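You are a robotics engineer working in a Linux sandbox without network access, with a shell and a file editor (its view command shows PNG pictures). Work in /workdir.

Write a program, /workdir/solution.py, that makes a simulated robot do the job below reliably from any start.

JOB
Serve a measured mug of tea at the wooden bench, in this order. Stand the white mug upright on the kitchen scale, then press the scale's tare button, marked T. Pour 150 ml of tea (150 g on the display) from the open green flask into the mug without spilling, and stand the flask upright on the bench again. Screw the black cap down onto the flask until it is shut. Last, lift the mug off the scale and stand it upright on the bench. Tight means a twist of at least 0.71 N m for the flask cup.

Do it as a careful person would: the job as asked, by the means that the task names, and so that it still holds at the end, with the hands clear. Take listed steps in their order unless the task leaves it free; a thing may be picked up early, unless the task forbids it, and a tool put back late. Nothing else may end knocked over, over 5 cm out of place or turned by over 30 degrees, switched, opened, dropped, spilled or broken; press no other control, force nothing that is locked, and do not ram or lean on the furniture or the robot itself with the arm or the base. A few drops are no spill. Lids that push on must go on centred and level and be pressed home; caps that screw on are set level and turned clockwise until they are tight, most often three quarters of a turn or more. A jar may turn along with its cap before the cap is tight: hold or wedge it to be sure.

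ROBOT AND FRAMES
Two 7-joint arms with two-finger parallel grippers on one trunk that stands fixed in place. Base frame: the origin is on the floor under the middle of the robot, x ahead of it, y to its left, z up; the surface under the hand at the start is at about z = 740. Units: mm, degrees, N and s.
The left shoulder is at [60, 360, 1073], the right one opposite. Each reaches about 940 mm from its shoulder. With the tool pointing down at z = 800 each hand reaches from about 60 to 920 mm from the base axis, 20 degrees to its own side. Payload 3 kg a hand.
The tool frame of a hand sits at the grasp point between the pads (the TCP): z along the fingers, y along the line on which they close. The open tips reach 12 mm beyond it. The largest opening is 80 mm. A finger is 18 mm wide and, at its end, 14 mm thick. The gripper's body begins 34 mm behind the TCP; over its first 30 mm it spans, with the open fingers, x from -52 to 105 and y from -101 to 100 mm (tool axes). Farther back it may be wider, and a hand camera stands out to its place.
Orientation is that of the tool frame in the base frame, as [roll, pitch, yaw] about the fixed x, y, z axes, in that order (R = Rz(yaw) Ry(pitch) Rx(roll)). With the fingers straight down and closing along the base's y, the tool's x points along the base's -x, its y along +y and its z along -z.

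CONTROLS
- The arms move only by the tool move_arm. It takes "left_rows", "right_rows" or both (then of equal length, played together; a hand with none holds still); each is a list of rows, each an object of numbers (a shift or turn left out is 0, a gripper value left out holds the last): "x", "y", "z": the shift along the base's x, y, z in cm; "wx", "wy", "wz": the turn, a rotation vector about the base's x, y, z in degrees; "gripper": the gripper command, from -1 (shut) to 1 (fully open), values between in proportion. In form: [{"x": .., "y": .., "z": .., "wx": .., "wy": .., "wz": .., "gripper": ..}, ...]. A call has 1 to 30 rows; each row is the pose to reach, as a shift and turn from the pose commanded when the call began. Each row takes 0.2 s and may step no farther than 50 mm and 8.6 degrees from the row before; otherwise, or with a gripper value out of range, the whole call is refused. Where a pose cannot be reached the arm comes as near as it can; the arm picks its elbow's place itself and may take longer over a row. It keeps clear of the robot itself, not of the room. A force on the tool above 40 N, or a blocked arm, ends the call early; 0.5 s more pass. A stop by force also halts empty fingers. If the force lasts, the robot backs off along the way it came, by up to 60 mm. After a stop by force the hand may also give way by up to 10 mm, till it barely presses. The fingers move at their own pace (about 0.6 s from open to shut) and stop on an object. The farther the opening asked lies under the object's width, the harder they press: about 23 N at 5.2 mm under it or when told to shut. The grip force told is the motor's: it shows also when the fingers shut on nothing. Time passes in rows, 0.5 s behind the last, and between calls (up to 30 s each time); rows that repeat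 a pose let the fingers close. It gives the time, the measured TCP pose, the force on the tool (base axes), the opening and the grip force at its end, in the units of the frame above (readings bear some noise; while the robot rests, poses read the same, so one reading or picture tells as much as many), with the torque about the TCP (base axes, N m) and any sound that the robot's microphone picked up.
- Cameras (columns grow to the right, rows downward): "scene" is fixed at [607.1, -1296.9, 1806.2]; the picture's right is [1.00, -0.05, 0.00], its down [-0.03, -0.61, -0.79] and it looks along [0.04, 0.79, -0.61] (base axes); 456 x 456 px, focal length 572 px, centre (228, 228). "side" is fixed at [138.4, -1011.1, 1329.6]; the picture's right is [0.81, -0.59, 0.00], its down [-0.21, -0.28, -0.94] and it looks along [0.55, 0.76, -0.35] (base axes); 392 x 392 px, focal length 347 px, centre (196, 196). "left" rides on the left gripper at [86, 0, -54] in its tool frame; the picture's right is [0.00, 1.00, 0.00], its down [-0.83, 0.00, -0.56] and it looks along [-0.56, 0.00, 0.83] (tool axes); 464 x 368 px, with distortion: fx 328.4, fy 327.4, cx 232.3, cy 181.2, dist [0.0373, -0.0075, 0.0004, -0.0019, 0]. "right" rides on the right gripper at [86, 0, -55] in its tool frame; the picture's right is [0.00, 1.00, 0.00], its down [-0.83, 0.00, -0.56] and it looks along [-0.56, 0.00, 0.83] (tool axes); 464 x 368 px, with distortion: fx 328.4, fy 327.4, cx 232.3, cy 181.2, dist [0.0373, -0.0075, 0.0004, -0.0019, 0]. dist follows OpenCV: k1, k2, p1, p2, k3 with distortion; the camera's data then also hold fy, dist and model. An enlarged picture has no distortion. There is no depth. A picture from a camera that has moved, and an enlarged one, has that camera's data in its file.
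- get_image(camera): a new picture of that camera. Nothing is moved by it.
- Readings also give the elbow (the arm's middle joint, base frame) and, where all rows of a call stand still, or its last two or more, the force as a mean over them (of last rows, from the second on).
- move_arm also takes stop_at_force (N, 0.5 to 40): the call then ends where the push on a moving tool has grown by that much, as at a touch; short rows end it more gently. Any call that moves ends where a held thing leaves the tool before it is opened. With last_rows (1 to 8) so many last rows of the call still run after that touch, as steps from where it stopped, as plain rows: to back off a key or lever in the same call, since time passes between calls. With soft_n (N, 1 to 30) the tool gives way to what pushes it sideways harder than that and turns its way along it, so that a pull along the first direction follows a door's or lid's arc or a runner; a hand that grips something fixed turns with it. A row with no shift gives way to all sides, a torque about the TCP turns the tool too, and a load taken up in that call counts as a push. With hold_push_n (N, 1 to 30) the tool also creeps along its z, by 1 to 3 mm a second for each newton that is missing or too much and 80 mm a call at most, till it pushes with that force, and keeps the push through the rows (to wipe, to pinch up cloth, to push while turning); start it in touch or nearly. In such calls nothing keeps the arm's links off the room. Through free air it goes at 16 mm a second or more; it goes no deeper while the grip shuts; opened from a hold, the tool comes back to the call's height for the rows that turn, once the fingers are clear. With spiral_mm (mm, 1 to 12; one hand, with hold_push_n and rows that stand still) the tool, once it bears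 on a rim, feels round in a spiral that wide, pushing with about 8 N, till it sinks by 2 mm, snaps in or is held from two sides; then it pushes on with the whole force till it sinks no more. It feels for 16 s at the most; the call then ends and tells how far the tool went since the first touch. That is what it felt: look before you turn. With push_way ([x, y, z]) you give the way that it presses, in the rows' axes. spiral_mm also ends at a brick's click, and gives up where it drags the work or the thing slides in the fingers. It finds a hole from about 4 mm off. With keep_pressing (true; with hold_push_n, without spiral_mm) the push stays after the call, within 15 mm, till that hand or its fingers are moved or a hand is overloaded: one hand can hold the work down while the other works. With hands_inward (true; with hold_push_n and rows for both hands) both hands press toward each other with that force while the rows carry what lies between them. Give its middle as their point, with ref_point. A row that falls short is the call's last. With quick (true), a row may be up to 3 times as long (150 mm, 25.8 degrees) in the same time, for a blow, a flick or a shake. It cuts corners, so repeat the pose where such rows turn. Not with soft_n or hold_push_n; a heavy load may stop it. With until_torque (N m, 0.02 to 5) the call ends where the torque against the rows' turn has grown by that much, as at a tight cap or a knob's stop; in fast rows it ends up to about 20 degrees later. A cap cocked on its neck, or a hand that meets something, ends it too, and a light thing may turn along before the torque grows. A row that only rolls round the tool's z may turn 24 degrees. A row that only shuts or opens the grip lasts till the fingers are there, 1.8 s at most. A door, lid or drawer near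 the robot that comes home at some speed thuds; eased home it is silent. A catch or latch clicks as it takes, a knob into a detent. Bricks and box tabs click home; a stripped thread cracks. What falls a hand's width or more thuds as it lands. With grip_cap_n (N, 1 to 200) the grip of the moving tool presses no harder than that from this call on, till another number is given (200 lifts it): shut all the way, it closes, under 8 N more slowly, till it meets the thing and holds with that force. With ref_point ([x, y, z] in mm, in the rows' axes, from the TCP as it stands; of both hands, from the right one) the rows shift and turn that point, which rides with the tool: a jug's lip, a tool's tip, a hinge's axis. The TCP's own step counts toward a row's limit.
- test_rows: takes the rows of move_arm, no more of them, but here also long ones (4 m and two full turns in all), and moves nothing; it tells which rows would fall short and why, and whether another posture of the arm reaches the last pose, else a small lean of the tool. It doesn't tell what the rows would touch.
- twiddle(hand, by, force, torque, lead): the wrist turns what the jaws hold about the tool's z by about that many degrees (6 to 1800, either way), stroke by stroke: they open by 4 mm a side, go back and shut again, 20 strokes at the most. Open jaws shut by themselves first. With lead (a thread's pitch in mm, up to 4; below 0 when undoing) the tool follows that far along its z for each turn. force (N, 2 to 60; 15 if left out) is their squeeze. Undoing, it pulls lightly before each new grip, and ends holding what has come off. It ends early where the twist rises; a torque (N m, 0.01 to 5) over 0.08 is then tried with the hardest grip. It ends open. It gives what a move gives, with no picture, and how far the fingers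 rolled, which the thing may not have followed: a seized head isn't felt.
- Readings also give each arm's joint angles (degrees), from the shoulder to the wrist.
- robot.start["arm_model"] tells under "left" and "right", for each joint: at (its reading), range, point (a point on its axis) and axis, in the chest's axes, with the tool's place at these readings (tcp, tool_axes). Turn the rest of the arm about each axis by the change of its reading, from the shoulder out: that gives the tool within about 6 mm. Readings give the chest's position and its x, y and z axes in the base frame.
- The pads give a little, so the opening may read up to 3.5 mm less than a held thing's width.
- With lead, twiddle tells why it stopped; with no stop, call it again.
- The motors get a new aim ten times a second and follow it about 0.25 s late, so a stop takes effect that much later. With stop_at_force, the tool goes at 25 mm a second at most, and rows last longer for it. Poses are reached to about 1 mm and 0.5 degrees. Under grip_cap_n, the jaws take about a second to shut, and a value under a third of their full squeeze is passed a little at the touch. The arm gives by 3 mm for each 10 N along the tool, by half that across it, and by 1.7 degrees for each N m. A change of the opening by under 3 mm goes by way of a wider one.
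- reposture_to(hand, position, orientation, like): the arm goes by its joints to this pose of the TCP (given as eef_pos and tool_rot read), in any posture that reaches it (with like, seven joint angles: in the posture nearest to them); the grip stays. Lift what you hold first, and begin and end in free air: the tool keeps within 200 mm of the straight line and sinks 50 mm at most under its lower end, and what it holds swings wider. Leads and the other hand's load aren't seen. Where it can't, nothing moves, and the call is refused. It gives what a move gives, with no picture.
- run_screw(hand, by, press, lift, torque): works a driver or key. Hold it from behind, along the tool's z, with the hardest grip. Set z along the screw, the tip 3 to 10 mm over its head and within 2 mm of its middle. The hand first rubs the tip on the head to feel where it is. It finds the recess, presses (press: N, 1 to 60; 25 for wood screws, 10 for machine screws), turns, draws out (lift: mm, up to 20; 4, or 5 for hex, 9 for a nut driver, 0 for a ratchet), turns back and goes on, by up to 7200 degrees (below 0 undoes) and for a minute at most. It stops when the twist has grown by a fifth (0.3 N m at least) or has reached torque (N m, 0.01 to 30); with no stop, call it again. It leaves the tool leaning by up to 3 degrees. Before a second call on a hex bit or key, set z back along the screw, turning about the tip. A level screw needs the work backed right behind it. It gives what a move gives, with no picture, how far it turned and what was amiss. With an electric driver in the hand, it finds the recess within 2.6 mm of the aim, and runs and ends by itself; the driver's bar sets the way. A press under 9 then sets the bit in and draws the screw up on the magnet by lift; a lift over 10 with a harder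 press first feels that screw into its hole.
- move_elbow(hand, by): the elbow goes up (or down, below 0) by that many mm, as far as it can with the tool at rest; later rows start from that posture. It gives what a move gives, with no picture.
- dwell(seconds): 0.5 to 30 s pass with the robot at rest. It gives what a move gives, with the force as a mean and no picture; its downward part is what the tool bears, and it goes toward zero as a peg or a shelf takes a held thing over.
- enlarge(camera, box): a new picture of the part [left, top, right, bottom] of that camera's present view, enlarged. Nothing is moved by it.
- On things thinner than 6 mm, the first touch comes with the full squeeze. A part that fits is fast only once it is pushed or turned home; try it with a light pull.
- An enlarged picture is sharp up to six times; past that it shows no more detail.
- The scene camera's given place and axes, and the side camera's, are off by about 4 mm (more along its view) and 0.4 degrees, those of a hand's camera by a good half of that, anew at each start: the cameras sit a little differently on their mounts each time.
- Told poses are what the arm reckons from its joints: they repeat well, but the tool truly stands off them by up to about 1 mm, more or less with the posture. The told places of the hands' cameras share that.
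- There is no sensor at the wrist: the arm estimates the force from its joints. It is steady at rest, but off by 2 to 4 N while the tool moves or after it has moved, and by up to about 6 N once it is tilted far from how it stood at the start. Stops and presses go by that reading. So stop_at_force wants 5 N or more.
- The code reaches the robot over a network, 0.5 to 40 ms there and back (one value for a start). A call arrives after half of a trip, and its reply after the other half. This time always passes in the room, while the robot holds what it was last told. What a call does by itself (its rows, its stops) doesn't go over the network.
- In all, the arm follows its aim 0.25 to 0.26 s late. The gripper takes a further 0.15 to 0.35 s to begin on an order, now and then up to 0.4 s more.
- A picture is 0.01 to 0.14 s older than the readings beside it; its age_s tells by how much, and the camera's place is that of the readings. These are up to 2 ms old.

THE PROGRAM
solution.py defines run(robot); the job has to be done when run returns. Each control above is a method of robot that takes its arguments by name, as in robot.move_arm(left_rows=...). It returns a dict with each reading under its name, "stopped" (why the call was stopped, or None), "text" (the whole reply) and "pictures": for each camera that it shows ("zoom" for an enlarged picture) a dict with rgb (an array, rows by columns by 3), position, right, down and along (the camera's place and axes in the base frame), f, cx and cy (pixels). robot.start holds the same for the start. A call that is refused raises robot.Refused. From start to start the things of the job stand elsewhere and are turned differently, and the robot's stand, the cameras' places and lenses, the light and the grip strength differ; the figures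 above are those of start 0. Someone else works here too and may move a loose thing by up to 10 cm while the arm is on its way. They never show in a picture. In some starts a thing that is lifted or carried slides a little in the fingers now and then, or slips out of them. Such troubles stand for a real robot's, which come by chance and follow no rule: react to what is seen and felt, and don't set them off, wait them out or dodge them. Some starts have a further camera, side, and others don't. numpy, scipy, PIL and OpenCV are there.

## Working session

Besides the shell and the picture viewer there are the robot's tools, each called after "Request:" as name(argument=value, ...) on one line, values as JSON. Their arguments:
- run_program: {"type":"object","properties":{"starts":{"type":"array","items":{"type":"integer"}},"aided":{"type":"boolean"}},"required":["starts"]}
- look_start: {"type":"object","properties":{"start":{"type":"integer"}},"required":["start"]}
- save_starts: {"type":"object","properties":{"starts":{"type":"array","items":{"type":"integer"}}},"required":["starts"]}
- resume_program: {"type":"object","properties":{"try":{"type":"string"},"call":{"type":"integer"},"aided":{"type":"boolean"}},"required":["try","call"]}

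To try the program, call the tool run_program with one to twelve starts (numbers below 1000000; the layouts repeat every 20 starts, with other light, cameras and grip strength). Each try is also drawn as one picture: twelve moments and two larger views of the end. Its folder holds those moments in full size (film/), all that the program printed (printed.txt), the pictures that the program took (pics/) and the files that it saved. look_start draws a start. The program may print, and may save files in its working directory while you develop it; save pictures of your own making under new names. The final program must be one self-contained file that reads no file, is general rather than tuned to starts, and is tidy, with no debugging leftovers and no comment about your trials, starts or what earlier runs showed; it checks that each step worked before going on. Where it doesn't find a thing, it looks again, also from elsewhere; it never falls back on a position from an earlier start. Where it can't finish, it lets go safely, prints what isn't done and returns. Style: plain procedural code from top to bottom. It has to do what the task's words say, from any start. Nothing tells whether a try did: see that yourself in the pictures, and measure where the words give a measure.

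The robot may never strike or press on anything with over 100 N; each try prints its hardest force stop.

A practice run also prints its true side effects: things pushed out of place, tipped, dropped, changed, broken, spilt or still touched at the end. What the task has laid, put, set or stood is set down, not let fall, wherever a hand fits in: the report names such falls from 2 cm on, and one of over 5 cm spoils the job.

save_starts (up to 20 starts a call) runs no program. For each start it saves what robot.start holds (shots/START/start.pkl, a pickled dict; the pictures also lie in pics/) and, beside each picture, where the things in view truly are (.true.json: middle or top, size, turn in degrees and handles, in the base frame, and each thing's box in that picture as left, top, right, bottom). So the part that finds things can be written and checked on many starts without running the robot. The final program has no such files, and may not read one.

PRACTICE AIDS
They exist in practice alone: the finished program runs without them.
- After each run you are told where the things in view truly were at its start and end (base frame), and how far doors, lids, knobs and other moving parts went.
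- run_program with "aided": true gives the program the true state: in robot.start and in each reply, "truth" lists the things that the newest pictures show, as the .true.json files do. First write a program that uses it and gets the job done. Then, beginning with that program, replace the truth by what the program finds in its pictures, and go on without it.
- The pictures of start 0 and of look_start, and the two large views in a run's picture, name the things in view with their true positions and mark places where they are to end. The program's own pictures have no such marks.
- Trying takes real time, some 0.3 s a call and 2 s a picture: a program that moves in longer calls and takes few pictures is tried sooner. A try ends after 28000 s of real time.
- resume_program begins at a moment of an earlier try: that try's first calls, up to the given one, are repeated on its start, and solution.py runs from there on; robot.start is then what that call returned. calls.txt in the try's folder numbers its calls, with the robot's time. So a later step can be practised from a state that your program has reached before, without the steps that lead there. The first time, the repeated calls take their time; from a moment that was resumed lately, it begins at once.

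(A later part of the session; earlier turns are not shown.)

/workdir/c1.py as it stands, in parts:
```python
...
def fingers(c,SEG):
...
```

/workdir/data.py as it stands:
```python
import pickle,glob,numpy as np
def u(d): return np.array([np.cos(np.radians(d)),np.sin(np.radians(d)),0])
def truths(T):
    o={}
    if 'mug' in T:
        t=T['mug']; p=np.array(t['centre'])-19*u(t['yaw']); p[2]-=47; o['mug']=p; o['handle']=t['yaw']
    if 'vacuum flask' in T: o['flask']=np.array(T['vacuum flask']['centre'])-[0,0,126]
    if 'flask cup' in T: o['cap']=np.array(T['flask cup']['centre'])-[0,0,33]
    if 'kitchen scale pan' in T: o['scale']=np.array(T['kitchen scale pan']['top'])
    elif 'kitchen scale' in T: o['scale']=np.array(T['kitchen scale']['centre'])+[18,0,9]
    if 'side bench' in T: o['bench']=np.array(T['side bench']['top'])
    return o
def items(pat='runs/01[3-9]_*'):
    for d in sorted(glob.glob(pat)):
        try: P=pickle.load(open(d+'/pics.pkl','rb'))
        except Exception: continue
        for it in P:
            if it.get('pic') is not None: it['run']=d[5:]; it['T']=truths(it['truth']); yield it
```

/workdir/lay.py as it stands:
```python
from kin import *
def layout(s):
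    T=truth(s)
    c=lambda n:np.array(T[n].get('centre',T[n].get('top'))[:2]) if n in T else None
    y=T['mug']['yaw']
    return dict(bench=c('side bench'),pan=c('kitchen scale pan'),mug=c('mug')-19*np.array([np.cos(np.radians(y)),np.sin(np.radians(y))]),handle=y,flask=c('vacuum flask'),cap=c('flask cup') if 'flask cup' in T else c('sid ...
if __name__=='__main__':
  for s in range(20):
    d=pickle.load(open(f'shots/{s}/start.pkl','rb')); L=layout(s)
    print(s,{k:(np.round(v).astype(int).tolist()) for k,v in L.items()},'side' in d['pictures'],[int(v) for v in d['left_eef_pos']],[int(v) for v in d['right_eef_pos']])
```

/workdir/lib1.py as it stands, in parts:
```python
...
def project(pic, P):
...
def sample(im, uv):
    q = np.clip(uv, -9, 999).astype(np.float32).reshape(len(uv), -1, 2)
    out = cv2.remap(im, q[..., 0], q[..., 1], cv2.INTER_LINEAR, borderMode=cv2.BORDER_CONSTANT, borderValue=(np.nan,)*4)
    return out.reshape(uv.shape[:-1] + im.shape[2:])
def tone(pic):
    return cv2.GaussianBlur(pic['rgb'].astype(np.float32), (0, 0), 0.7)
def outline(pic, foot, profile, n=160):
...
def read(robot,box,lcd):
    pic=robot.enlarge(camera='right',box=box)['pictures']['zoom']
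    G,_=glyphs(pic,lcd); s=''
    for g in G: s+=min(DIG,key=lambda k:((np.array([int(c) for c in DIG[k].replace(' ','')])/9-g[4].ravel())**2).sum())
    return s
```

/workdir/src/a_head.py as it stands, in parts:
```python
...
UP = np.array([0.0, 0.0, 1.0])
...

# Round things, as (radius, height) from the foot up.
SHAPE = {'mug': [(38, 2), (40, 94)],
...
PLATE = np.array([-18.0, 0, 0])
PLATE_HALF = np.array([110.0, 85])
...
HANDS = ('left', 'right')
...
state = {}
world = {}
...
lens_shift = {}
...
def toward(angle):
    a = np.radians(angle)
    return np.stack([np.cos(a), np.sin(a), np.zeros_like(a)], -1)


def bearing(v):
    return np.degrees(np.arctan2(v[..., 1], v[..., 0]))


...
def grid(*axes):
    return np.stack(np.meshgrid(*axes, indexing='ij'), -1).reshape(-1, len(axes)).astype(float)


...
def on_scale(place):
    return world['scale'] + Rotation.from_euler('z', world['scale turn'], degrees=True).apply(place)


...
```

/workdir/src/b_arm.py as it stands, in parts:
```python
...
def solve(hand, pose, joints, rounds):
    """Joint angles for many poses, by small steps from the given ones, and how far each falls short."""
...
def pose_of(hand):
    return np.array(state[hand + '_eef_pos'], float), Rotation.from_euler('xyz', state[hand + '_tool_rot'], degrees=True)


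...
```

```bash
cd /workdir && python - <<'P'
from data import *
import collections
L=[it for it in items() if it['kind']=='get_image']
c=collections.Counter((it['where'],it['cam']) for it in L)
for k,v in c.items(): print(v,k)
it=L[0]; print({k:(v if k!='rgb' else v.shape) for k,v in it['pic'].items()})
print(it['truth'].keys())
P
python lay.py; cat shots/0/pics/000_scene.true.json | head -c 3000
```

```text
8 ('first_look/survey', 'left')
8 ('first_look/survey', 'right')
8 ('first_look/survey', 'scene')
13 ('mug_on_scale/carry_mug/confirm', 'right')
6 ('tare/confirm', 'right')
6 ('pour/survey', 'left')
6 ('pour/survey', 'right')
12 ('pour/grip_flask/confirm', 'left')
6 ('pour/confirm', 'right')
12 ('pour', 'left')
6 ('pour', 'right')
6 ('pour/stand_flask/confirm', 'left')
6 ('close_flask/survey', 'left')
6 ('close_flask/survey', 'right')
12 ('close_flask/grip_flask/confirm', 'right')
12 ('close_flask/confirm', 'left')
18 ('close_flask', 'left')
6 ('close_flask', 'right')
6 ('mug_on_bench/survey', 'left')
6 ('mug_on_bench/survey', 'right')
12 ('mug_on_bench/carry_mug/confirm', 'right')
1 ('survey', 'left')
1 ('survey', 'right')
{'position': array([ 488.4,  200. , 1302.2]), 'right': array([-1.5e-03,  1.0e+00,  3.0e-04]), 'down': array([0.9504, 0.0013, 0.3111]), 'along': array([ 3.111e-01,  8.000e-04, -9.504e-01]), 'f': 328.4, 'cx': 232.3, 'cy': 181.2, 'fy': 327.4, 'dist': array([ 0.0373, -0.0075,  0.0004, -0.0019,  0.    ]), 'model': 'radial', 'age_s': 0.054, 'rgb': (368, 464, 3)}
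dict_keys(['mug', 'kitchen scale pan', 'kitchen scale tare button', 'vacuum flask', 'side bench'])
0 {'bench': [740, 0], 'pan': [798, -2], 'mug': [534, -259], 'handle': -147, 'flask': [779, 238], 'cap': [620, 300]} True [487, 270, 1154] [543, -212, 1224]
1 {'bench': [790, 0], 'pan': [913, -50], 'mug': [700, -242], 'handle': 100, 'flask': [688, 105], 'cap': [670, 300]} True [614, 292, 1194] [610, -216, 1168]
2 {'bench': [740, -50], 'pan': [607, -100], 'mug': [641, -407], 'handle': -111, 'flask': [563, 118], 'cap': [620, 250]} True [498, 194, 1165] [475, -202, 1184]
3 {'bench': [790, -50], 'pan': [904, -100], 'mug': [806, -371], 'handle': -132, 'flask': [689, -26], 'cap': [670, 250]} True [496, 189, 1169] [571, -285, 1162]
4 {'bench': [790, 0], 'pan': [848, -104], 'mug': [651, -244], 'handle': -167, 'flask': [910, 166], 'cap': [670, 300]} True [633, 260, 1165] [638, -194, 1138]
5 {'bench': [740, -50], 'pan': [798, -165], 'mug': [523, -356], 'handle': 52, 'flask': [507, 217], 'cap': [620, 250]} True [524, 221, 1189] [587, -227, 1137]
6 {'bench': [540, -100], 'pan': [739, -150], 'mug': [525, -207], 'handle': -127, 'flask': [688, 50], 'cap': [420, 200]} True [535, 109, 1145] [585, -268, 1151]
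7 {'bench': [740, 50], 'pan': [667, 0], 'mug': [526, -263], 'handle': 135, 'flask': [574, 157], 'cap': [620, 350]} True [489, 238, 1158] [521, -233, 1172]
8 {'bench': [740, 0], 'pan': [798, -107], 'mug': [631, -468], 'handle': -74, 'flask': [794, 78], 'cap': [620, 300]} True [603, 164, 1189] [590, -303, 1143]
9 {'bench': [790, -50], 'pan': [722, -100], 'mug': [625, -425], 'handle': -9, 'flask': [656, 134], 'cap': [670, 250]} True [531, 196, 1145] [501, -224, 1157]
10 {'bench': [740, 50], 'pan': [798, -42], 'mug': [714, -437], 'handle': -136, 'flask': [639, 132], 'cap': [620, 350]} True [536, 177, 1127] [510, -172, 1200]
11 {'bench': [740, 0], 'pan': [712, -50], 'mug': [676, -383], 'handle': 116, 'flask': [722, 329], 'cap': [620, 300]} True [511, 263, 1183] [631, -183, 1230]
12 {'bench': [690, 50], 'pan': [891, 0], 'mug': [561, -129], 'handle': -96, 'flask': [821, 400], 'cap': [570, 350]} True [499, 366, 1170] [605, -196, 1197]
13 {'bench': [690, 50], 'pan': [748, -59], 'mug': [709, -403], 'handle': 34, 'flask': [513, 207], 'cap': [570, 350]} True [560, 185, 1222] [620, -190, 1157]
14 {'bench': [740, -50], 'pan': [636, -100], 'mug': [497, -412], 'handle': 33, 'flask': [489, 259], 'cap': [620, 250]} True [523, 265, 1180] [629, -280, 1169]
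15 {'bench': [740, 0], 'pan': [798, -206], 'mug': [523, -279], 'handle': 16, 'flask': [658, -41], 'cap': [620, 300]} True [640, 230, 1201] [504, -339, 1232]
16 {'bench': [690, 50], 'pan': [686, 0], 'mug': [727, -299], 'handle': -61, 'flask': [466, 37], 'cap': [570, 350]} True [545, 176, 1173] [613, -315, 1127]
17 {'bench': [790, 0], 'pan': [720, -50], 'mug': [543, -400], 'handle': 47, 'flask': [615, 201], 'cap': [670, 300]} True [659, 212, 1231] [539, -259, 1149]
18 {'bench': [790, 50], 'pan': [848, -118], 'mug': [659, -382], 'handle': -73, 'flask': [558, 151], 'cap': [670, 350]} True [488, 168, 1216] [536, -217, 1173]
19 {'bench': [540, 0], 'pan': [686, -50], 'mug': [710, -333], 'handle': -68, 'flask': [545, 385], 'cap': [420, 300]} True [583, 379, 1190] [548, -197, 1124]
{"time_s": 0.0, "things": [{"name": "mug", "centre": [518.0, -269.0, 787.0], "size": [116.0, 78.0, 95.0], "yaw": -147.0, "tilt": 0, "foot_top_z": [740.0, 835.0], "handles": [[473.0, -298.0, 795.0]], "box": [149, 274, 192, 322]}, {"name": "kitchen scale pan", "top": [798.0, -2.0, 758.0], "size": [146.0, 140.0], "yaw": -90.0}, {"name": "kitchen scale tare button", "centre": [694.0, -57.0, 759.0], "handles": [[694.0, -57.0, 761.0]], "moves": "slides", "axis": [0.0, 0.0, -1.0], "now": -0.0, "shut_open": [0.0, 2.0]}, {"name": "vacuum flask", "centre": [779.0, 238.0, 866.0], "size": [76.0, 76.0, 253.0], "yaw": 141.0, "tilt": 0, "foot_top_z": [740.0, 993.0], "box": [245, 125, 271, 205]}, {"name": "side bench", "top": [740.0, 0.0, 740.0], "size": [1160.0, 560.0], "yaw": 90.0}, {"name": "flask cup", "centre": [620.0, 300.0, 773.0], "size": [74.0, 72.0, 66.0], "yaw": 90.0, "tilt": 0, "foot_top_z": [740.0, 806.0], "box": [196, 168, 219, 195]}]}
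```

```bash
cd /workdir && python - <<'P'
from data import *
from PIL import Image
L=[it for it in items() if it['kind']=='get_image' and it['where']=='first_look/survey']
ims=[it['pic']['rgb'] for it in L if it['cam']!='scene']
rows=[np.hstack(ims[i:i+4]) for i in range(0,16,4)]
Image.fromarray(np.vstack(rows)).save('pics/m.png')
P
```

```text
(no output)
```

View /workdir/pics/m.png

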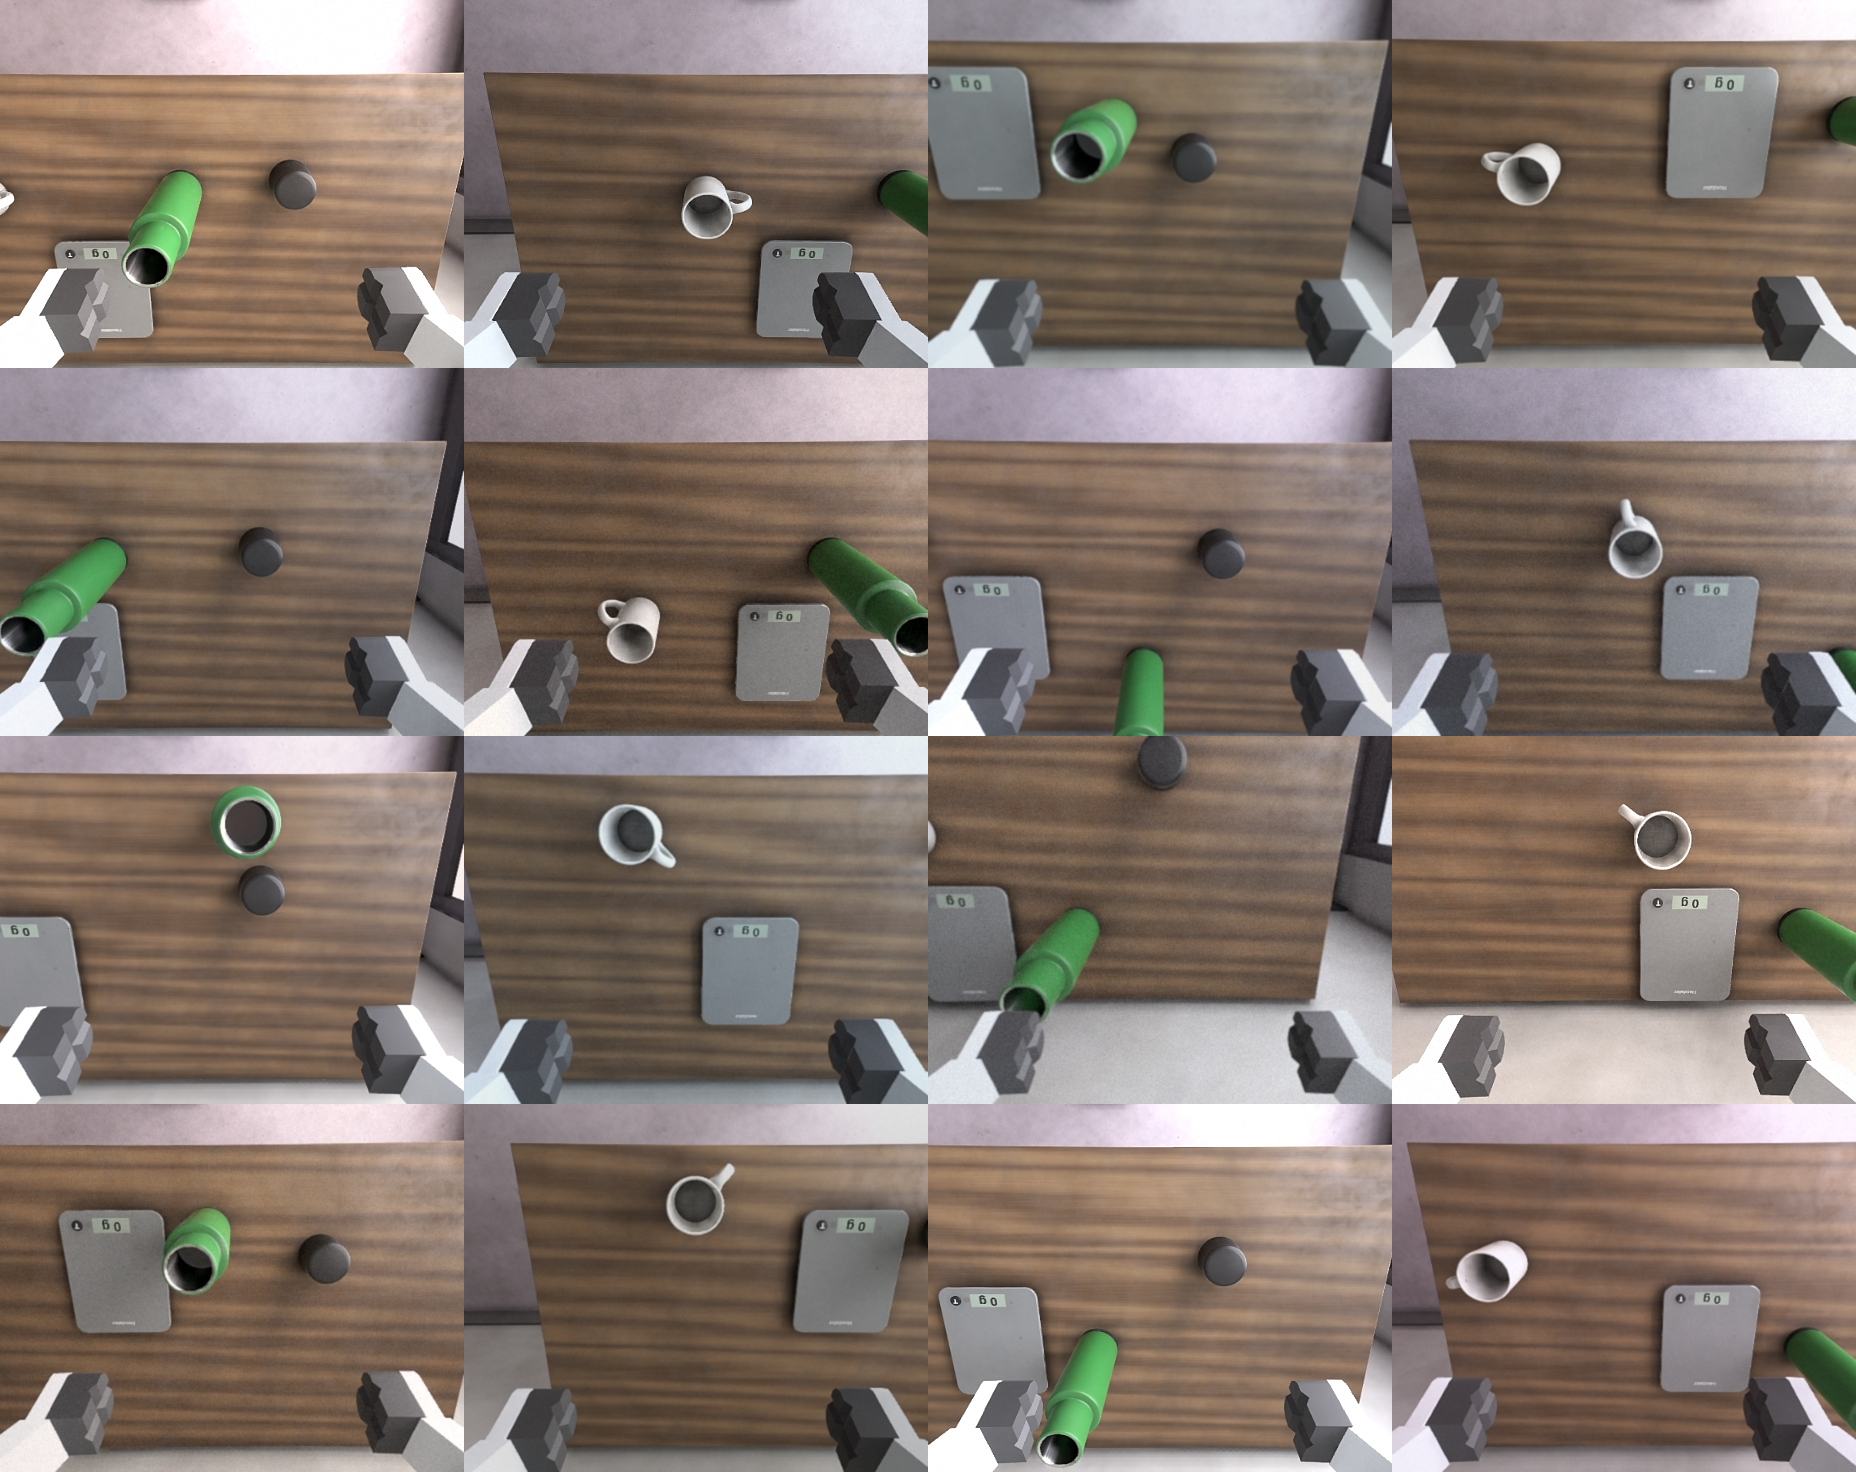

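```bash
cd /workdir && python - <<'P'
from data import *
from PIL import Image, ImageDraw
import cv2
L=[it for it in items('runs/013_start2[1]') if it['kind']=='get_image' and it['where']!='first_look/survey']
ims=[]
for it in L:
    im=Image.fromarray(it['pic']['rgb']); ImageDraw.Draw(im).text((2,2),it['where']+' '+it['cam'],fill=(255,255,0)); ims.append(np.array(im))
while len(ims)%5: ims.append(0*ims[0])
rows=[np.hstack(ims[i:i+5]) for i in range(0,len(ims),5)]
m=np.vstack(rows); Image.fromarray(cv2.resize(m,None,fx=.85,fy=.85,interpolation=cv2.INTER_AREA)).save('pics/m.png')
P
```

```text
(no output)
```

View /workdir/pics/m.png

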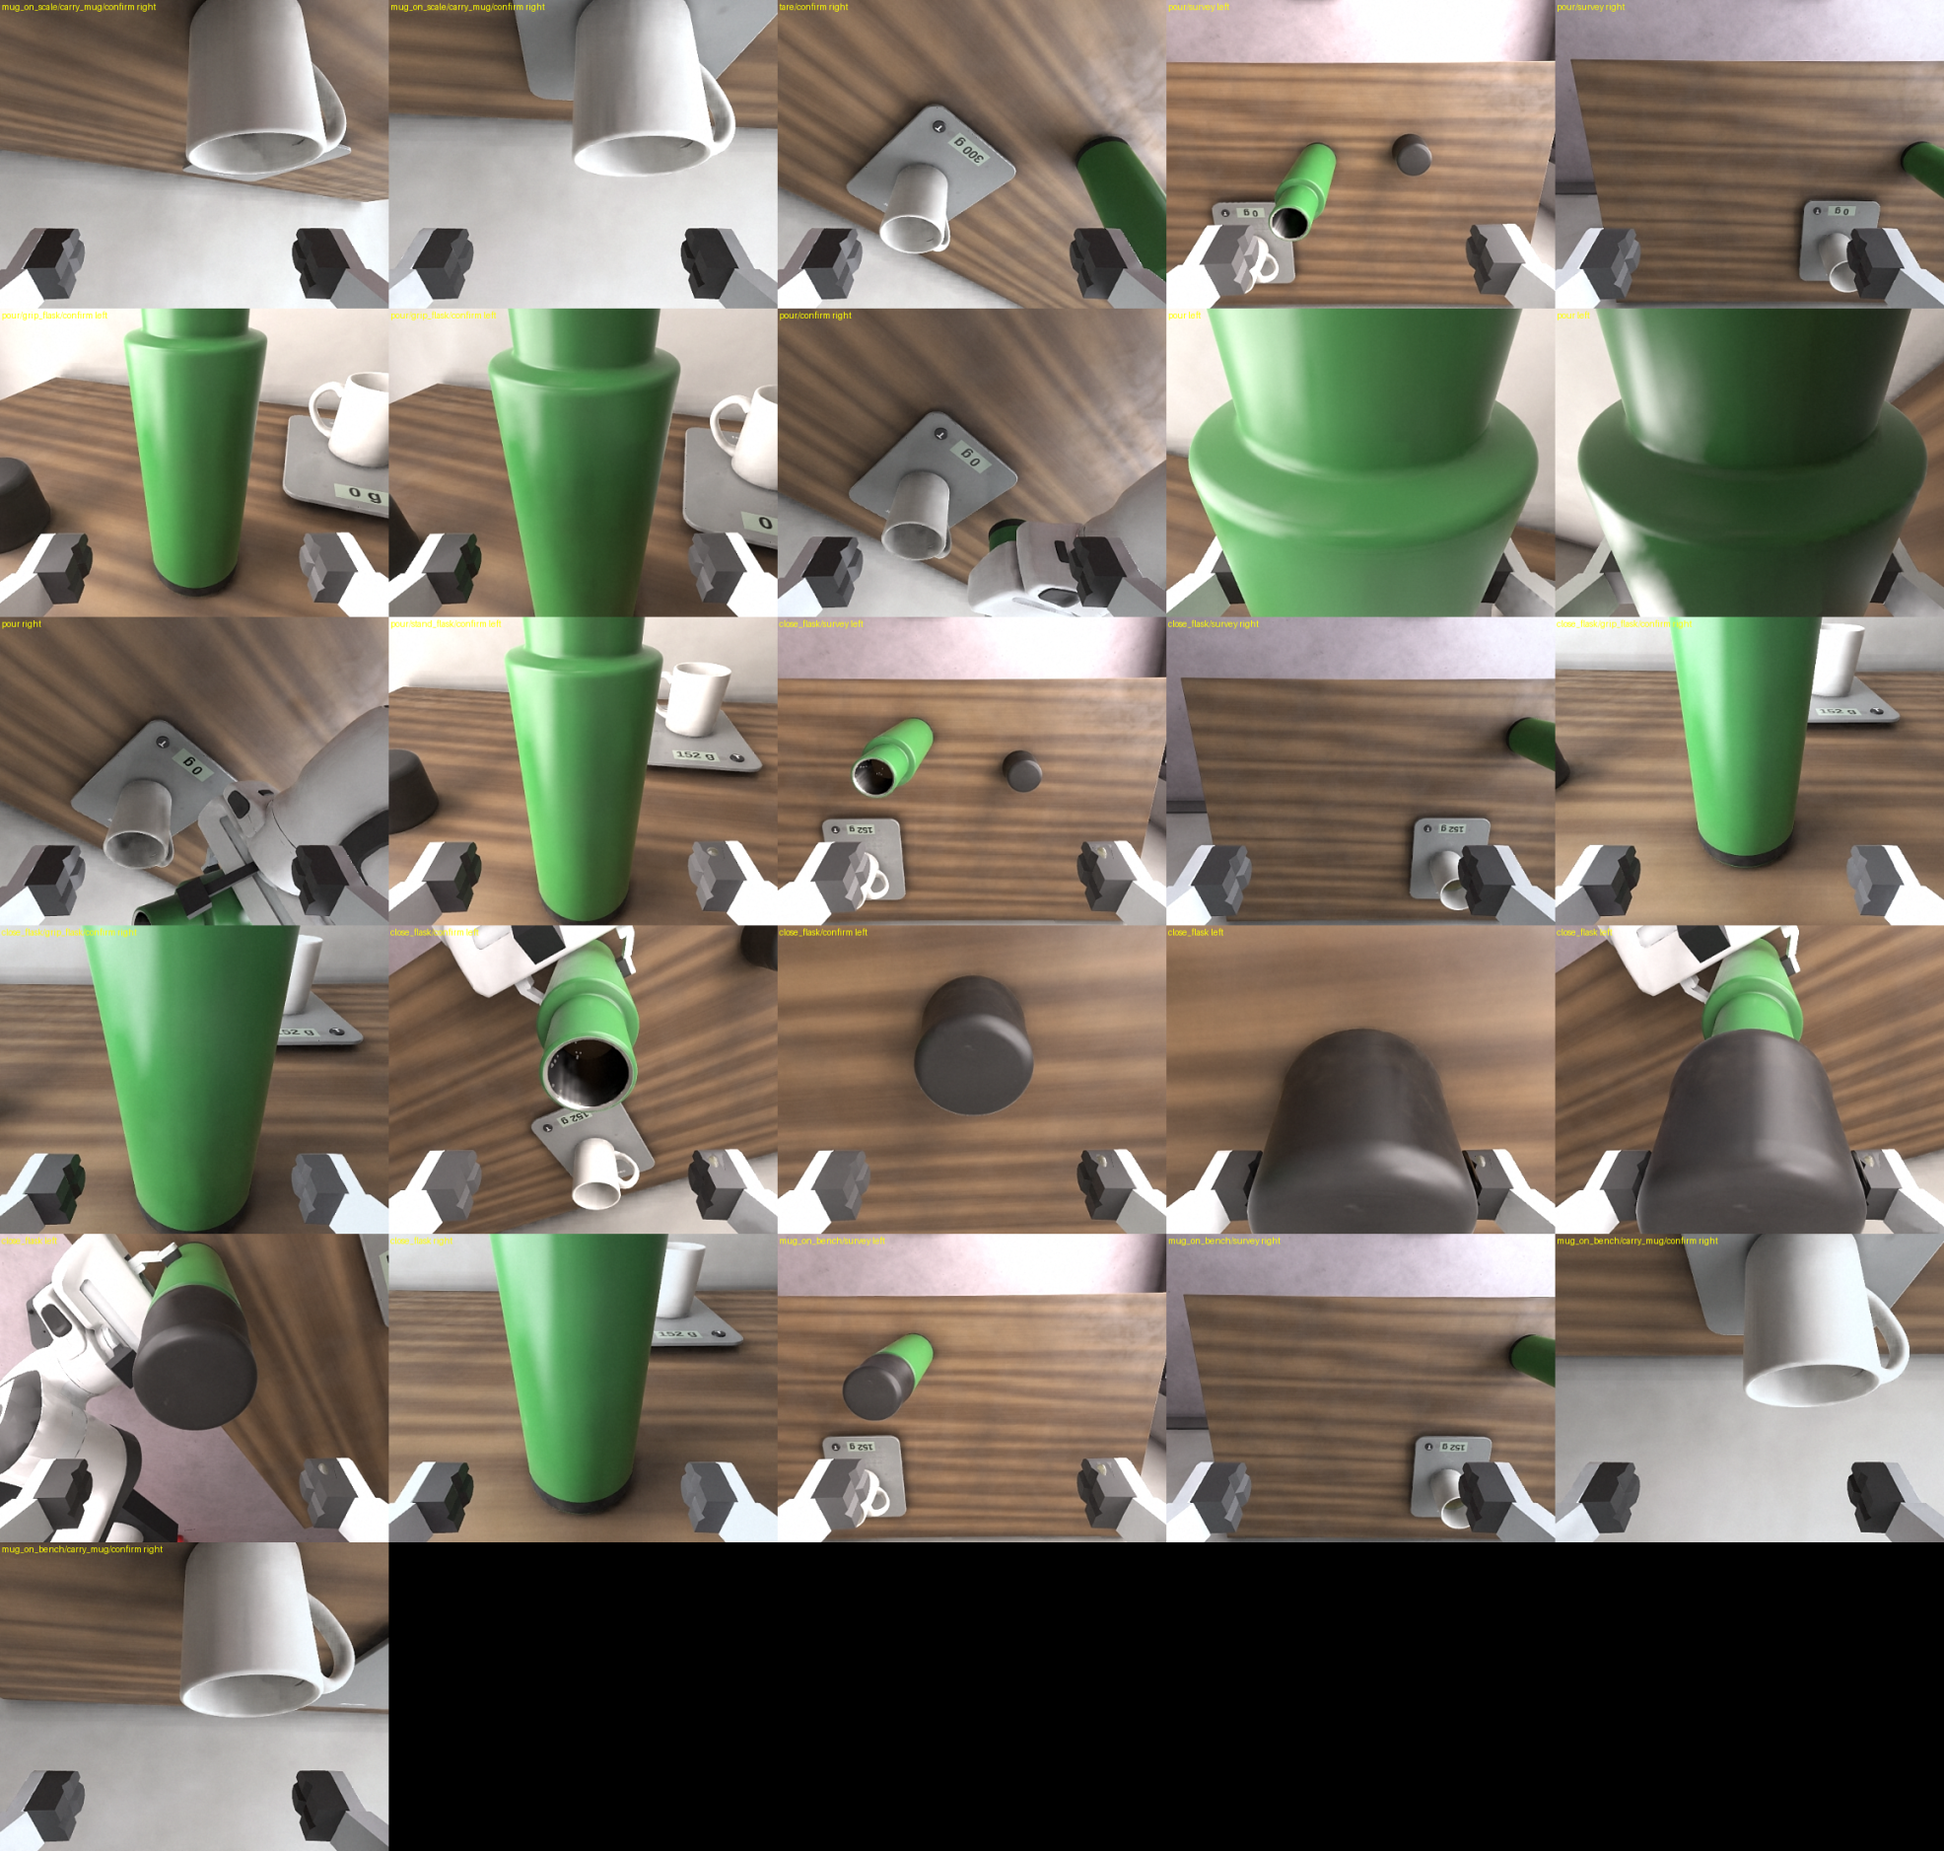

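```bash
cd /workdir
cat > st1.py <<'P'
from data import *; from vis0 import *
import collections
np.set_printoptions(precision=2,suppress=True,linewidth=200)
SH={'mug': [(38, 2), (40, 94)],'flask': [(38, 12), (38, 189)],'cap': [(37, 1), (34, 65)]}
out=collections.defaultdict(list)
for it in items():
    if it['kind']!='get_image' or it['cam']=='scene' or it['held']: continue
    pic=it['pic']; im=tone(pic); s=im.sum(2)+30; F=np.dstack([(im[...,0]-im[...,2])/s,(im[...,1]-(im[...,0]+im[...,2])/2)/s,s])
    F[270:,:115]=np.nan; F[270:,350:]=np.nan
    w=F[...,0]>0.11; F[...,2]/=np.median(s[w])
    kind='look' if 'survey' in it['where'] else 'close'
    out['wood',kind].append(np.r_[np.nanpercentile(F[w],50,axis=0),w.mean()])
    for n in SH:
        if n in it['T']:
            P,N=outline(pic,it['T'][n],SH[n]); v=sample(F,project(pic,P)-4*N)
            if np.isfinite(v[:,0]).mean()>.5: out[n,kind].append(np.nanmedian(v,0))
    if 'scale' in it['T'] and kind=='look':
        v=sample(F,project(pic,it['T']['scale']+grid([-70,-50,60],[-70,-50,50,70],[0])))
        if np.isfinite(v[:,0]).mean()>.7: out['scale',kind].append(np.nanmedian(v,0))
        v=sample(F,project(pic,it['T']['scale']+grid([-104],[-26,26],[0])))
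        if np.isfinite(v[:,0]).mean()>.7: out['lcd',kind].append(np.nanmedian(v,0))
for k,v in out.items(): print(k,len(v)); print(np.percentile(v,[0,10,50,90,100],axis=0).T)
P
python st1.py; grep JUMP runs/013_start22/log.txt
```

```text
('wood', 'look') 54
[[ 0.11  0.12  0.13  0.14  0.15]
 [-0.02 -0.01 -0.01 -0.    0.  ]
 [ 1.    1.    1.    1.    1.  ]
 [ 0.02  0.14  0.4   0.5   0.52]]
('flask', 'look') 32
[[-0.02 -0.01  0.    0.03  0.07]
 [-0.01  0.04  0.12  0.17  0.18]
 [ 0.61  0.67  0.92  1.06  1.17]]
('lcd', 'look') 54
[[-0.03 -0.02 -0.    0.02  0.02]
 [ 0.    0.01  0.02  0.02  0.12]
 [ 0.94  1.18  1.5   1.86  2.02]]
('mug', 'look') 36
[[-0.02 -0.01  0.01  0.02  0.04]
 [-0.01 -0.01 -0.    0.    0.  ]
 [ 1.3   1.38  1.62  2.01  2.21]]
('wood', 'close') 91
[[ 0.11  0.11  0.12  0.14  0.15]
 [-0.02 -0.01 -0.01 -0.    0.  ]
 [ 1.    1.    1.    1.    1.  ]
 [ 0.02  0.06  0.24  0.49  0.68]]
('mug', 'close') 59
[[-0.01 -0.01  0.01  0.02  0.03]
 [-0.01 -0.01 -0.    0.    0.17]
 [ 0.58  0.97  1.74  2.14  2.47]]
('flask', 'close') 52
[[-0.02 -0.01  0.01  0.06  0.08]
 [-0.01  0.02  0.1   0.14  0.16]
 [ 0.58  0.65  0.92  1.3   1.47]]
('cap', 'close') 22
[[-0.01 -0.    0.04  0.08  0.12]
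 [-0.02 -0.01 -0.01  0.    0.  ]
 [ 0.47  0.49  0.74  1.11  1.5 ]]
('cap', 'look') 6
[[-0.01 -0.01  0.01  0.04  0.04]
 [-0.01 -0.01 -0.01 -0.    0.  ]
 [ 0.63  0.65  0.72  0.79  0.84]]
('scale', 'look') 33
[[-0.04 -0.03  0.    0.02  0.02]
 [-0.01 -0.01 -0.    0.01  0.01]
 [ 1.18  1.2   1.4   1.54  1.56]]
   JUMP mug [ 634. -425.  787.] -> [ 592. -454.  787.] yaw -108.0 tilt 0
```

```bash
cd /workdir && ls src && cat > st2.py <<'P'
from data import *; from vis0 import *
from PIL import Image
L=[it for it in items() if it['kind']=='get_image' and it['where']=='first_look/survey' and it['cam']!='scene']
ims=[]
for it in L:
    im=tone(it['pic']); s=im.sum(2)+30; w=(im[...,0]-im[...,2])/s
    ims.append(np.clip((w+0.05)/0.25*255,0,255).astype(np.uint8))
m=np.vstack([np.hstack(ims[i:i+4]) for i in range(0,16,4)])
Image.fromarray(cv2.resize(m,None,fx=.6,fy=.6,interpolation=cv2.INTER_AREA)).save('pics/m.png')
P
python st2.py
```

```text
a_head.py
b_arm.py
c_fake.py
d_plan.py
e_job.py
z_dbg.py
```

View /workdir/pics/m.png

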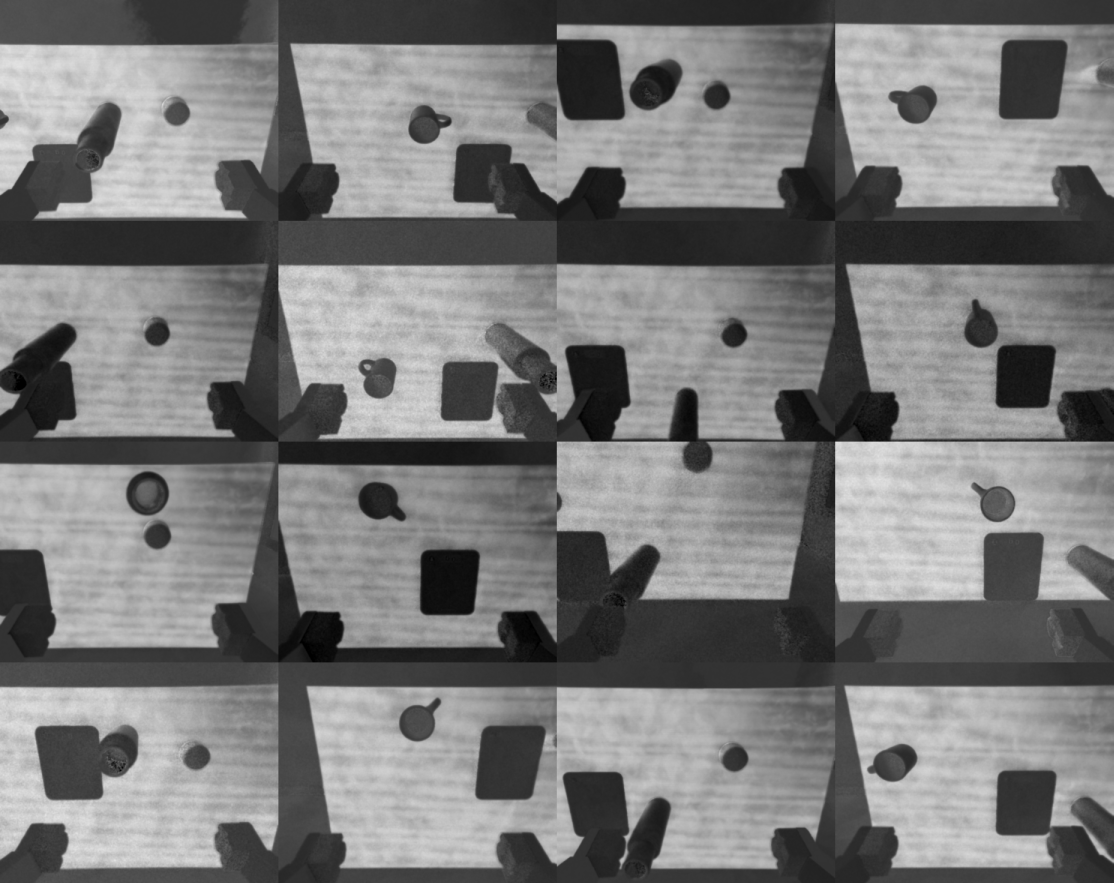

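```bash
cd /workdir && cat > src/c_see.py <<'E'

# ---------------------------------------------------------------- seeing

def project(picture, points):
    offset = points - picture['position']
    depth = np.maximum(offset @ picture['along'], 1.0)
    x, y = offset @ picture['right'] / depth, offset @ picture['down'] / depth
    k1, k2, p1, p2 = picture.get('dist', np.zeros(4))[:4]
    r = np.minimum(x * x + y * y, 2.0)
    gain = 1 + k1 * r + k2 * r * r + 2 * p1 * y + 2 * p2 * x
    return np.stack([picture['cx'] + picture['f'] * (x * gain + p2 * r),
                     picture['cy'] + picture.get('fy', picture['f']) * (y * gain + p1 * r)], -1) - 0.5


def sample(image, pixels):
    """The image at these pixels; not a number outside it."""
    at = np.clip(pixels, -9, 9999).astype(np.float32).reshape(len(pixels), -1, 2)
    values = cv2.remap(image, at, None, cv2.INTER_LINEAR, borderValue=(np.nan,) * 4)
    return values.reshape(pixels.shape[:-1] + image.shape[2:])


def blur(image, by):
    return cv2.GaussianBlur(image.astype(np.float32), (0, 0), by)


def ramp(values, zero, one):
    return np.clip((values - zero) / (one - zero), 0, 1)


def see(robot, camera):
    """A new picture, with maps of its edges and colours, and without the hand's own fingers."""
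    picture = dict(robot.get_image(camera=camera)['pictures'][camera])
    red, green, blue = blur(picture['rgb'], 0.8).transpose(2, 0, 1)
    light = red + green + blue + 30
    warm, green = blur((red - blue) / light, 0.7), blur((green - (red + blue) / 2) / light, 0.7)
    split = cv2.threshold(np.uint8(255 * ramp(warm, -0.1, 0.2)), 0, 1, cv2.THRESH_OTSU)[0] * 0.3 / 255 - 0.1
    wood, leaf = ramp(warm, split - 0.02, split + 0.02), ramp(green, 0.025, 0.06)
    shade = np.log(light / np.median(light[warm > split]))
    grey = (1 - wood) * (1 - leaf)
    picture['tone'] = np.dstack([shade, 4 * warm, 4 * green])
    picture['colour'] = {'flask': leaf, 'bench': wood, 'scale': grey, 'mug': grey * ramp(shade, -0.5, 0.1),
                         'cap': (1 - wood / 2) * (1 - leaf) * ramp(shade, 0.4, 0)}
    across, down = (cv2.Sobel(picture['tone'], -1, k, 1 - k, scale=1 / 8) for k in (1, 0))
    xx, yy, xy = (blur((a * b).sum(2), 1.2) for a, b in ((across, across), (down, down), (across, down)))
    picture['grain'] = np.dstack([xx - yy, 2 * xy]) / (xx + yy + 2e-4)[..., None]
    if camera in HANDS:
        place, turn = pose_of(camera)
        gap = state[camera + '_grip_width'] / 2
        picture['position'] = picture['position'] - turn.apply(lens_shift.get(camera, np.zeros(3)))
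        for side in (1, -1):
            finger = grid((-12, 13), (side * (gap - 3), side * (gap + 32)), (-34, 13))
            hide(picture, place + turn.apply(finger))
    return picture


def hide(picture, points):
    """Blank the part of the picture that a body with these corners covers."""
    hull = cv2.convexHull(np.clip(project(picture, points), -4000, 4000).astype(np.int32))
    covered = cv2.fillConvexPoly(np.zeros(picture['rgb'].shape[:2], np.uint8), hull, 1) > 0
    picture['grain'][covered] = picture['tone'][covered] = np.nan


def contour(picture, name, feet, count=24):
    """The edges that a thing shows from each foot, as short strokes: start and end points, clockwise as seen."""
    if name == 'scale':
        corners = PLATE + np.c_[PLATE_HALF * [[1, 1], [1, -1], [-1, -1], [-1, 1], [1, 1]], np.zeros(5)]
        parts = np.linspace(0.1, 0.9, count // 3 + 1)[:, None]
        lines = [on_scale(a + parts * (b - a)) - world['scale'] + feet[:, None] for a, b in zip(corners, corners[1:])]
    else:
        eye = picture['position'] - feet[:, None]
        parts, lines = np.linspace(0, 1, count // 3 + 1), []
        for (r0, h0), (r1, h1) in SHAPE[name]:
            widened = r0 + (r1 - r0) * (eye[..., 2] - h0) / (h1 - h0)
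            edge = np.degrees(np.arccos(np.clip(widened / np.hypot(eye[..., 0], eye[..., 1]), -1, 1)))
            for angle, part in ((np.linspace(360, 0, count + 1), 1), (edge * (1 - 2 * parts), 0),
                                (-edge, parts), (edge, 1 - parts)):
                radius, height = (np.asarray(a + part * (b - a))[..., None] for a, b in ((r0, r1), (h0, h1)))
                lines.append(feet[:, None] + radius * toward(bearing(eye) + angle) + height * UP)
    return np.hstack([line[:, :-1] for line in lines]), np.hstack([line[:, 1:] for line in lines])


def strokes(picture, starts, ends):
    """Middles, outward normals and lengths of strokes in the picture."""
    a, b = project(picture, starts), project(picture, ends)
    length = np.linalg.norm(b - a, axis=-1) + 1e-6
    return (a + b) / 2, (b - a)[..., ::-1] * [1, -1] / length[..., None], length


def likeness(pictures, colour, edges):
    """How well each of many sets of strokes lies along edges with that colour inside, from 0 to 1."""
    totals = 0
    for picture, (starts, ends) in zip(pictures, edges):
        middle, normal, length = strokes(picture, starts, ends)
        grain, x, y = sample(picture['grain'], middle), normal[..., 0], normal[..., 1]
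        along = grain[..., 0] * (x * x - y * y) + grain[..., 1] * 2 * x * y
        inside = sample(picture['colour'][colour], middle - 2.5 * normal)
        weight = np.minimum(length, 30) * np.isfinite(along + inside)
        weight /= np.minimum(length, 30).sum(1, keepdims=True)
        totals = totals + np.nansum([weight * along, weight * inside, weight], axis=2)
    seen = np.maximum(totals[2], 0.5) + 0.1
    return np.maximum(totals[0], 0) * totals[1] / seen ** 2


def snap(picture, edges, ways, reach):
    """The steps along the ways that lay the strokes on the picture's edges, and the share that then lies there."""
    starts, ends = (points.reshape(-1, 3) for points in edges)
    middle, normal, length = strokes(picture, starts, ends)
    offsets = np.arange(-reach, reach + 0.1, 0.25)
    line = middle[:, None] + normal[:, None] * offsets[:, None]
    step = np.linalg.norm(sample(picture['tone'], line + normal[:, None])
                          - sample(picture['tone'], line - normal[:, None]), axis=-1)
    seen = length * np.isfinite(step).all(1)
    step = np.nan_to_num(step) * (1 - 0.4 * (offsets / reach) ** 2)
    found, trust = offsets[step.argmax(1)], seen * ramp(step.max(1), 0.015, 0.1)
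    effect = np.stack([((strokes(picture, starts + way, ends + way)[0] - middle) * normal).sum(1) for way in ways], 1)
    weight = trust
    for spread in (reach, reach / 2, 1.5, 1, 1):
        steps = np.linalg.solve(effect.T @ (effect * weight[:, None]) + np.eye(len(ways)), effect.T @ (weight * found))
        miss = found - effect @ steps
        weight = trust / (1 + (miss / spread) ** 2) ** 2
    return steps @ ways, (trust * (abs(miss) < 1.5)).sum() / max(seen.sum(), length.sum() / 4)
E
python - <<'P'
import re
s=open('/workdir/src/a_head.py').read()
a=s.index('# Round things'); b=s.index('MOUTH = ')
s=s[:a]+'''# Round things, as cones from a (radius, height) to another.
SHAPE = {'mug': [((38, 2), (40, 94))],
         'flask': [((38, 2), (38, 189)), ((27, 197), (27, 253))],
         'cap': [((37, 1), (34, 63))]}
'''+s[b:]
open('/workdir/src/a_head.py','w').write(s)
P
cat > pt.py <<'P'
from data import *
import time,sys
G={}
def load():
    G.clear(); exec(''.join(open('src/'+f).read() for f in('a_head.py','b_arm.py','c_see.py','d_plan.py')),G)
load()
class Fake:
    def __init__(s,*its): s.its={it['cam']:it for it in its}
    def get_image(s,camera):
        it=s.its[camera]; G['state'].update({k:v for k,v in it['state'].items() if k.startswith(camera)}); return {'pictures':{camera:it['pic']}}
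def pic_of(it): return G['see'](Fake(it),it['cam'])
np.set_printoptions(precision=2,suppress=True,linewidth=200)
P
cat > t1.py <<'P'
from pt import *
L=[it for it in items() if it['kind']=='get_image' and it['where'].endswith('survey') and it['cam']!='scene']
g=G['grid']; W=G['world']; W['scale']=np.zeros(3); W['scale turn']=0
last={}
for a,b in zip(L[::2],L[1::2]):
    t0=time.time(); pics=[pic_of(a),pic_of(b)]; T={**a['world'],**a['T'],**b['T']}; line=a['run'][-2:]+' '+a['where'][:8]
    for n in('flask','scale','cap','mug'):
        if n not in T: continue
        feet=g(np.arange(330,1040,6),np.arange(-620,600,6),[758 if n=='scale' or (n=='mug' and T[n][2]>750) else 740])
        s=G['likeness'](pics,n,[G['contour'](p,n,feet) for p in pics]); k=s.argmax()
        far=G['apart'](feet,feet[k])>50
        line+=' | %s %.2f (%.2f) e=%.0f'%(n,s[k],s[far].max(),G['apart'](feet[k],T[n]))
    print(line,'%.1fs'%(time.time()-t0),flush=True)
P
python t1.py
```

```text
21 first_lo | flask 0.47 (0.09) e=2 | scale 0.78 (0.37) e=1 | mug 0.66 (0.26) e=4 3.7s
21 pour/sur | flask 0.47 (0.09) e=2 | scale 0.72 (0.37) e=1 | cap 0.53 (0.19) e=6 | mug 0.47 (0.29) e=3 3.9s
21 close_fl | flask 0.51 (0.10) e=7 | scale 0.78 (0.38) e=1 | cap 0.53 (0.18) e=6 | mug 0.45 (0.34) e=6 4.0s
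21 mug_on_b | flask 0.18 (0.07) e=6 | scale 0.78 (0.41) e=1 | cap 0.18 (0.16) e=339 | mug 0.44 (0.36) e=6 4.2s
22 first_lo | flask 0.55 (0.03) e=6 | scale 0.79 (0.45) e=5 | mug 0.75 (0.30) e=3 3.5s
22 survey | flask 0.54 (0.02) e=6 | scale 0.79 (0.50) e=5 | cap 0.53 (0.31) e=7 | mug 0.77 (0.30) e=3 4.0s
22 pour/sur | flask 0.54 (0.03) e=6 | scale 0.80 (0.48) e=5 | cap 0.54 (0.30) e=7 | mug 0.73 (0.35) e=7 4.2s
22 close_fl | flask 0.53 (0.05) e=7 | scale 0.71 (0.48) e=2 | cap 0.54 (0.31) e=7 | mug 0.69 (0.34) e=7 4.4s
22 mug_on_b | flask 0.17 (0.04) e=7 | scale 0.69 (0.47) e=5 | cap 0.31 (0.22) e=542 | mug 0.68 (0.33) e=7 4.4s
23 first_lo | flask 0.61 (0.19) e=1 | scale 0.56 (0.40) e=3 | mug 0.69 (0.26) e=3 3.3s
23 pour/sur | flask 0.61 (0.18) e=1 | scale 0.46 (0.38) e=38 | cap 0.54 (0.31) e=7 | mug 0.63 (0.27) e=2 4.4s
23 close_fl | flask 0.56 (0.14) e=1 | scale 0.73 (0.40) e=4 | cap 0.54 (0.30) e=4 | mug 0.63 (0.29) e=2 4.1s
23 mug_on_b | flask 0.21 (0.09) e=2 | scale 0.73 (0.38) e=4 | cap 0.30 (0.18) e=553 | mug 0.62 (0.29) e=2 4.8s
24 first_lo | flask 0.42 (0.15) e=7 | scale 0.86 (0.40) e=6 | mug 0.67 (0.22) e=3 3.2s
24 pour/sur | flask 0.42 (0.15) e=7 | scale 0.77 (0.42) e=6 | cap 0.55 (0.17) e=4 | mug 0.60 (0.20) e=5 3.9s
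24 close_fl | flask 0.49 (0.11) e=2 | scale 0.76 (0.40) e=6 | cap 0.56 (0.18) e=4 | mug 0.58 (0.23) e=5 4.3s
24 mug_on_b | flask 0.19 (0.07) e=6 | scale 0.72 (0.39) e=7 | cap 0.17 (0.15) e=479 | mug 0.58 (0.21) e=5 4.2s
25 first_lo | flask 0.50 (0.02) e=4 | scale 0.85 (0.50) e=1 | mug 0.73 (0.34) e=6 3.2s
26 first_lo | flask 0.58 (0.17) e=3 | scale 0.74 (0.42) e=6 | mug 0.69 (0.26) e=9 3.5s
27 first_lo | flask 0.46 (0.02) e=5 | scale 0.85 (0.49) e=4 | mug 0.76 (0.31) e=4 3.3s
27 pour/sur | flask 0.46 (0.02) e=5 | scale 0.79 (0.52) e=4 | cap 0.51 (0.33) e=3 | mug 0.66 (0.29) e=3 4.1s
27 close_fl | flask 0.50 (0.02) e=0 | scale 0.82 (0.49) e=4 | cap 0.50 (0.44) e=3 | mug 0.64 (0.29) e=3 4.0s
27 mug_on_b | flask 0.07 (0.01) e=5 | scale 0.80 (0.48) e=4 | cap 0.30 (0.19) e=33 | mug 0.65 (0.28) e=3 4.3s
28 first_lo | flask 0.55 (0.24) e=6 | scale 0.85 (0.46) e=3 | mug 0.78 (0.29) e=4 3.6s
28 pour/sur | flask 0.55 (0.25) e=6 | scale 0.80 (0.46) e=3 | cap 0.52 (0.19) e=4 | mug 0.65 (0.28) e=3 4.2s
28 close_fl | flask 0.46 (0.05) e=4 | scale 0.80 (0.47) e=3 | cap 0.51 (0.19) e=4 | mug 0.62 (0.29) e=3 4.3s
28 mug_on_b | flask 0.17 (0.03) e=6 | scale 0.80 (0.46) e=3 | cap 0.20 (0.16) e=303 | mug 0.62 (0.29) e=3 4.5s
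```

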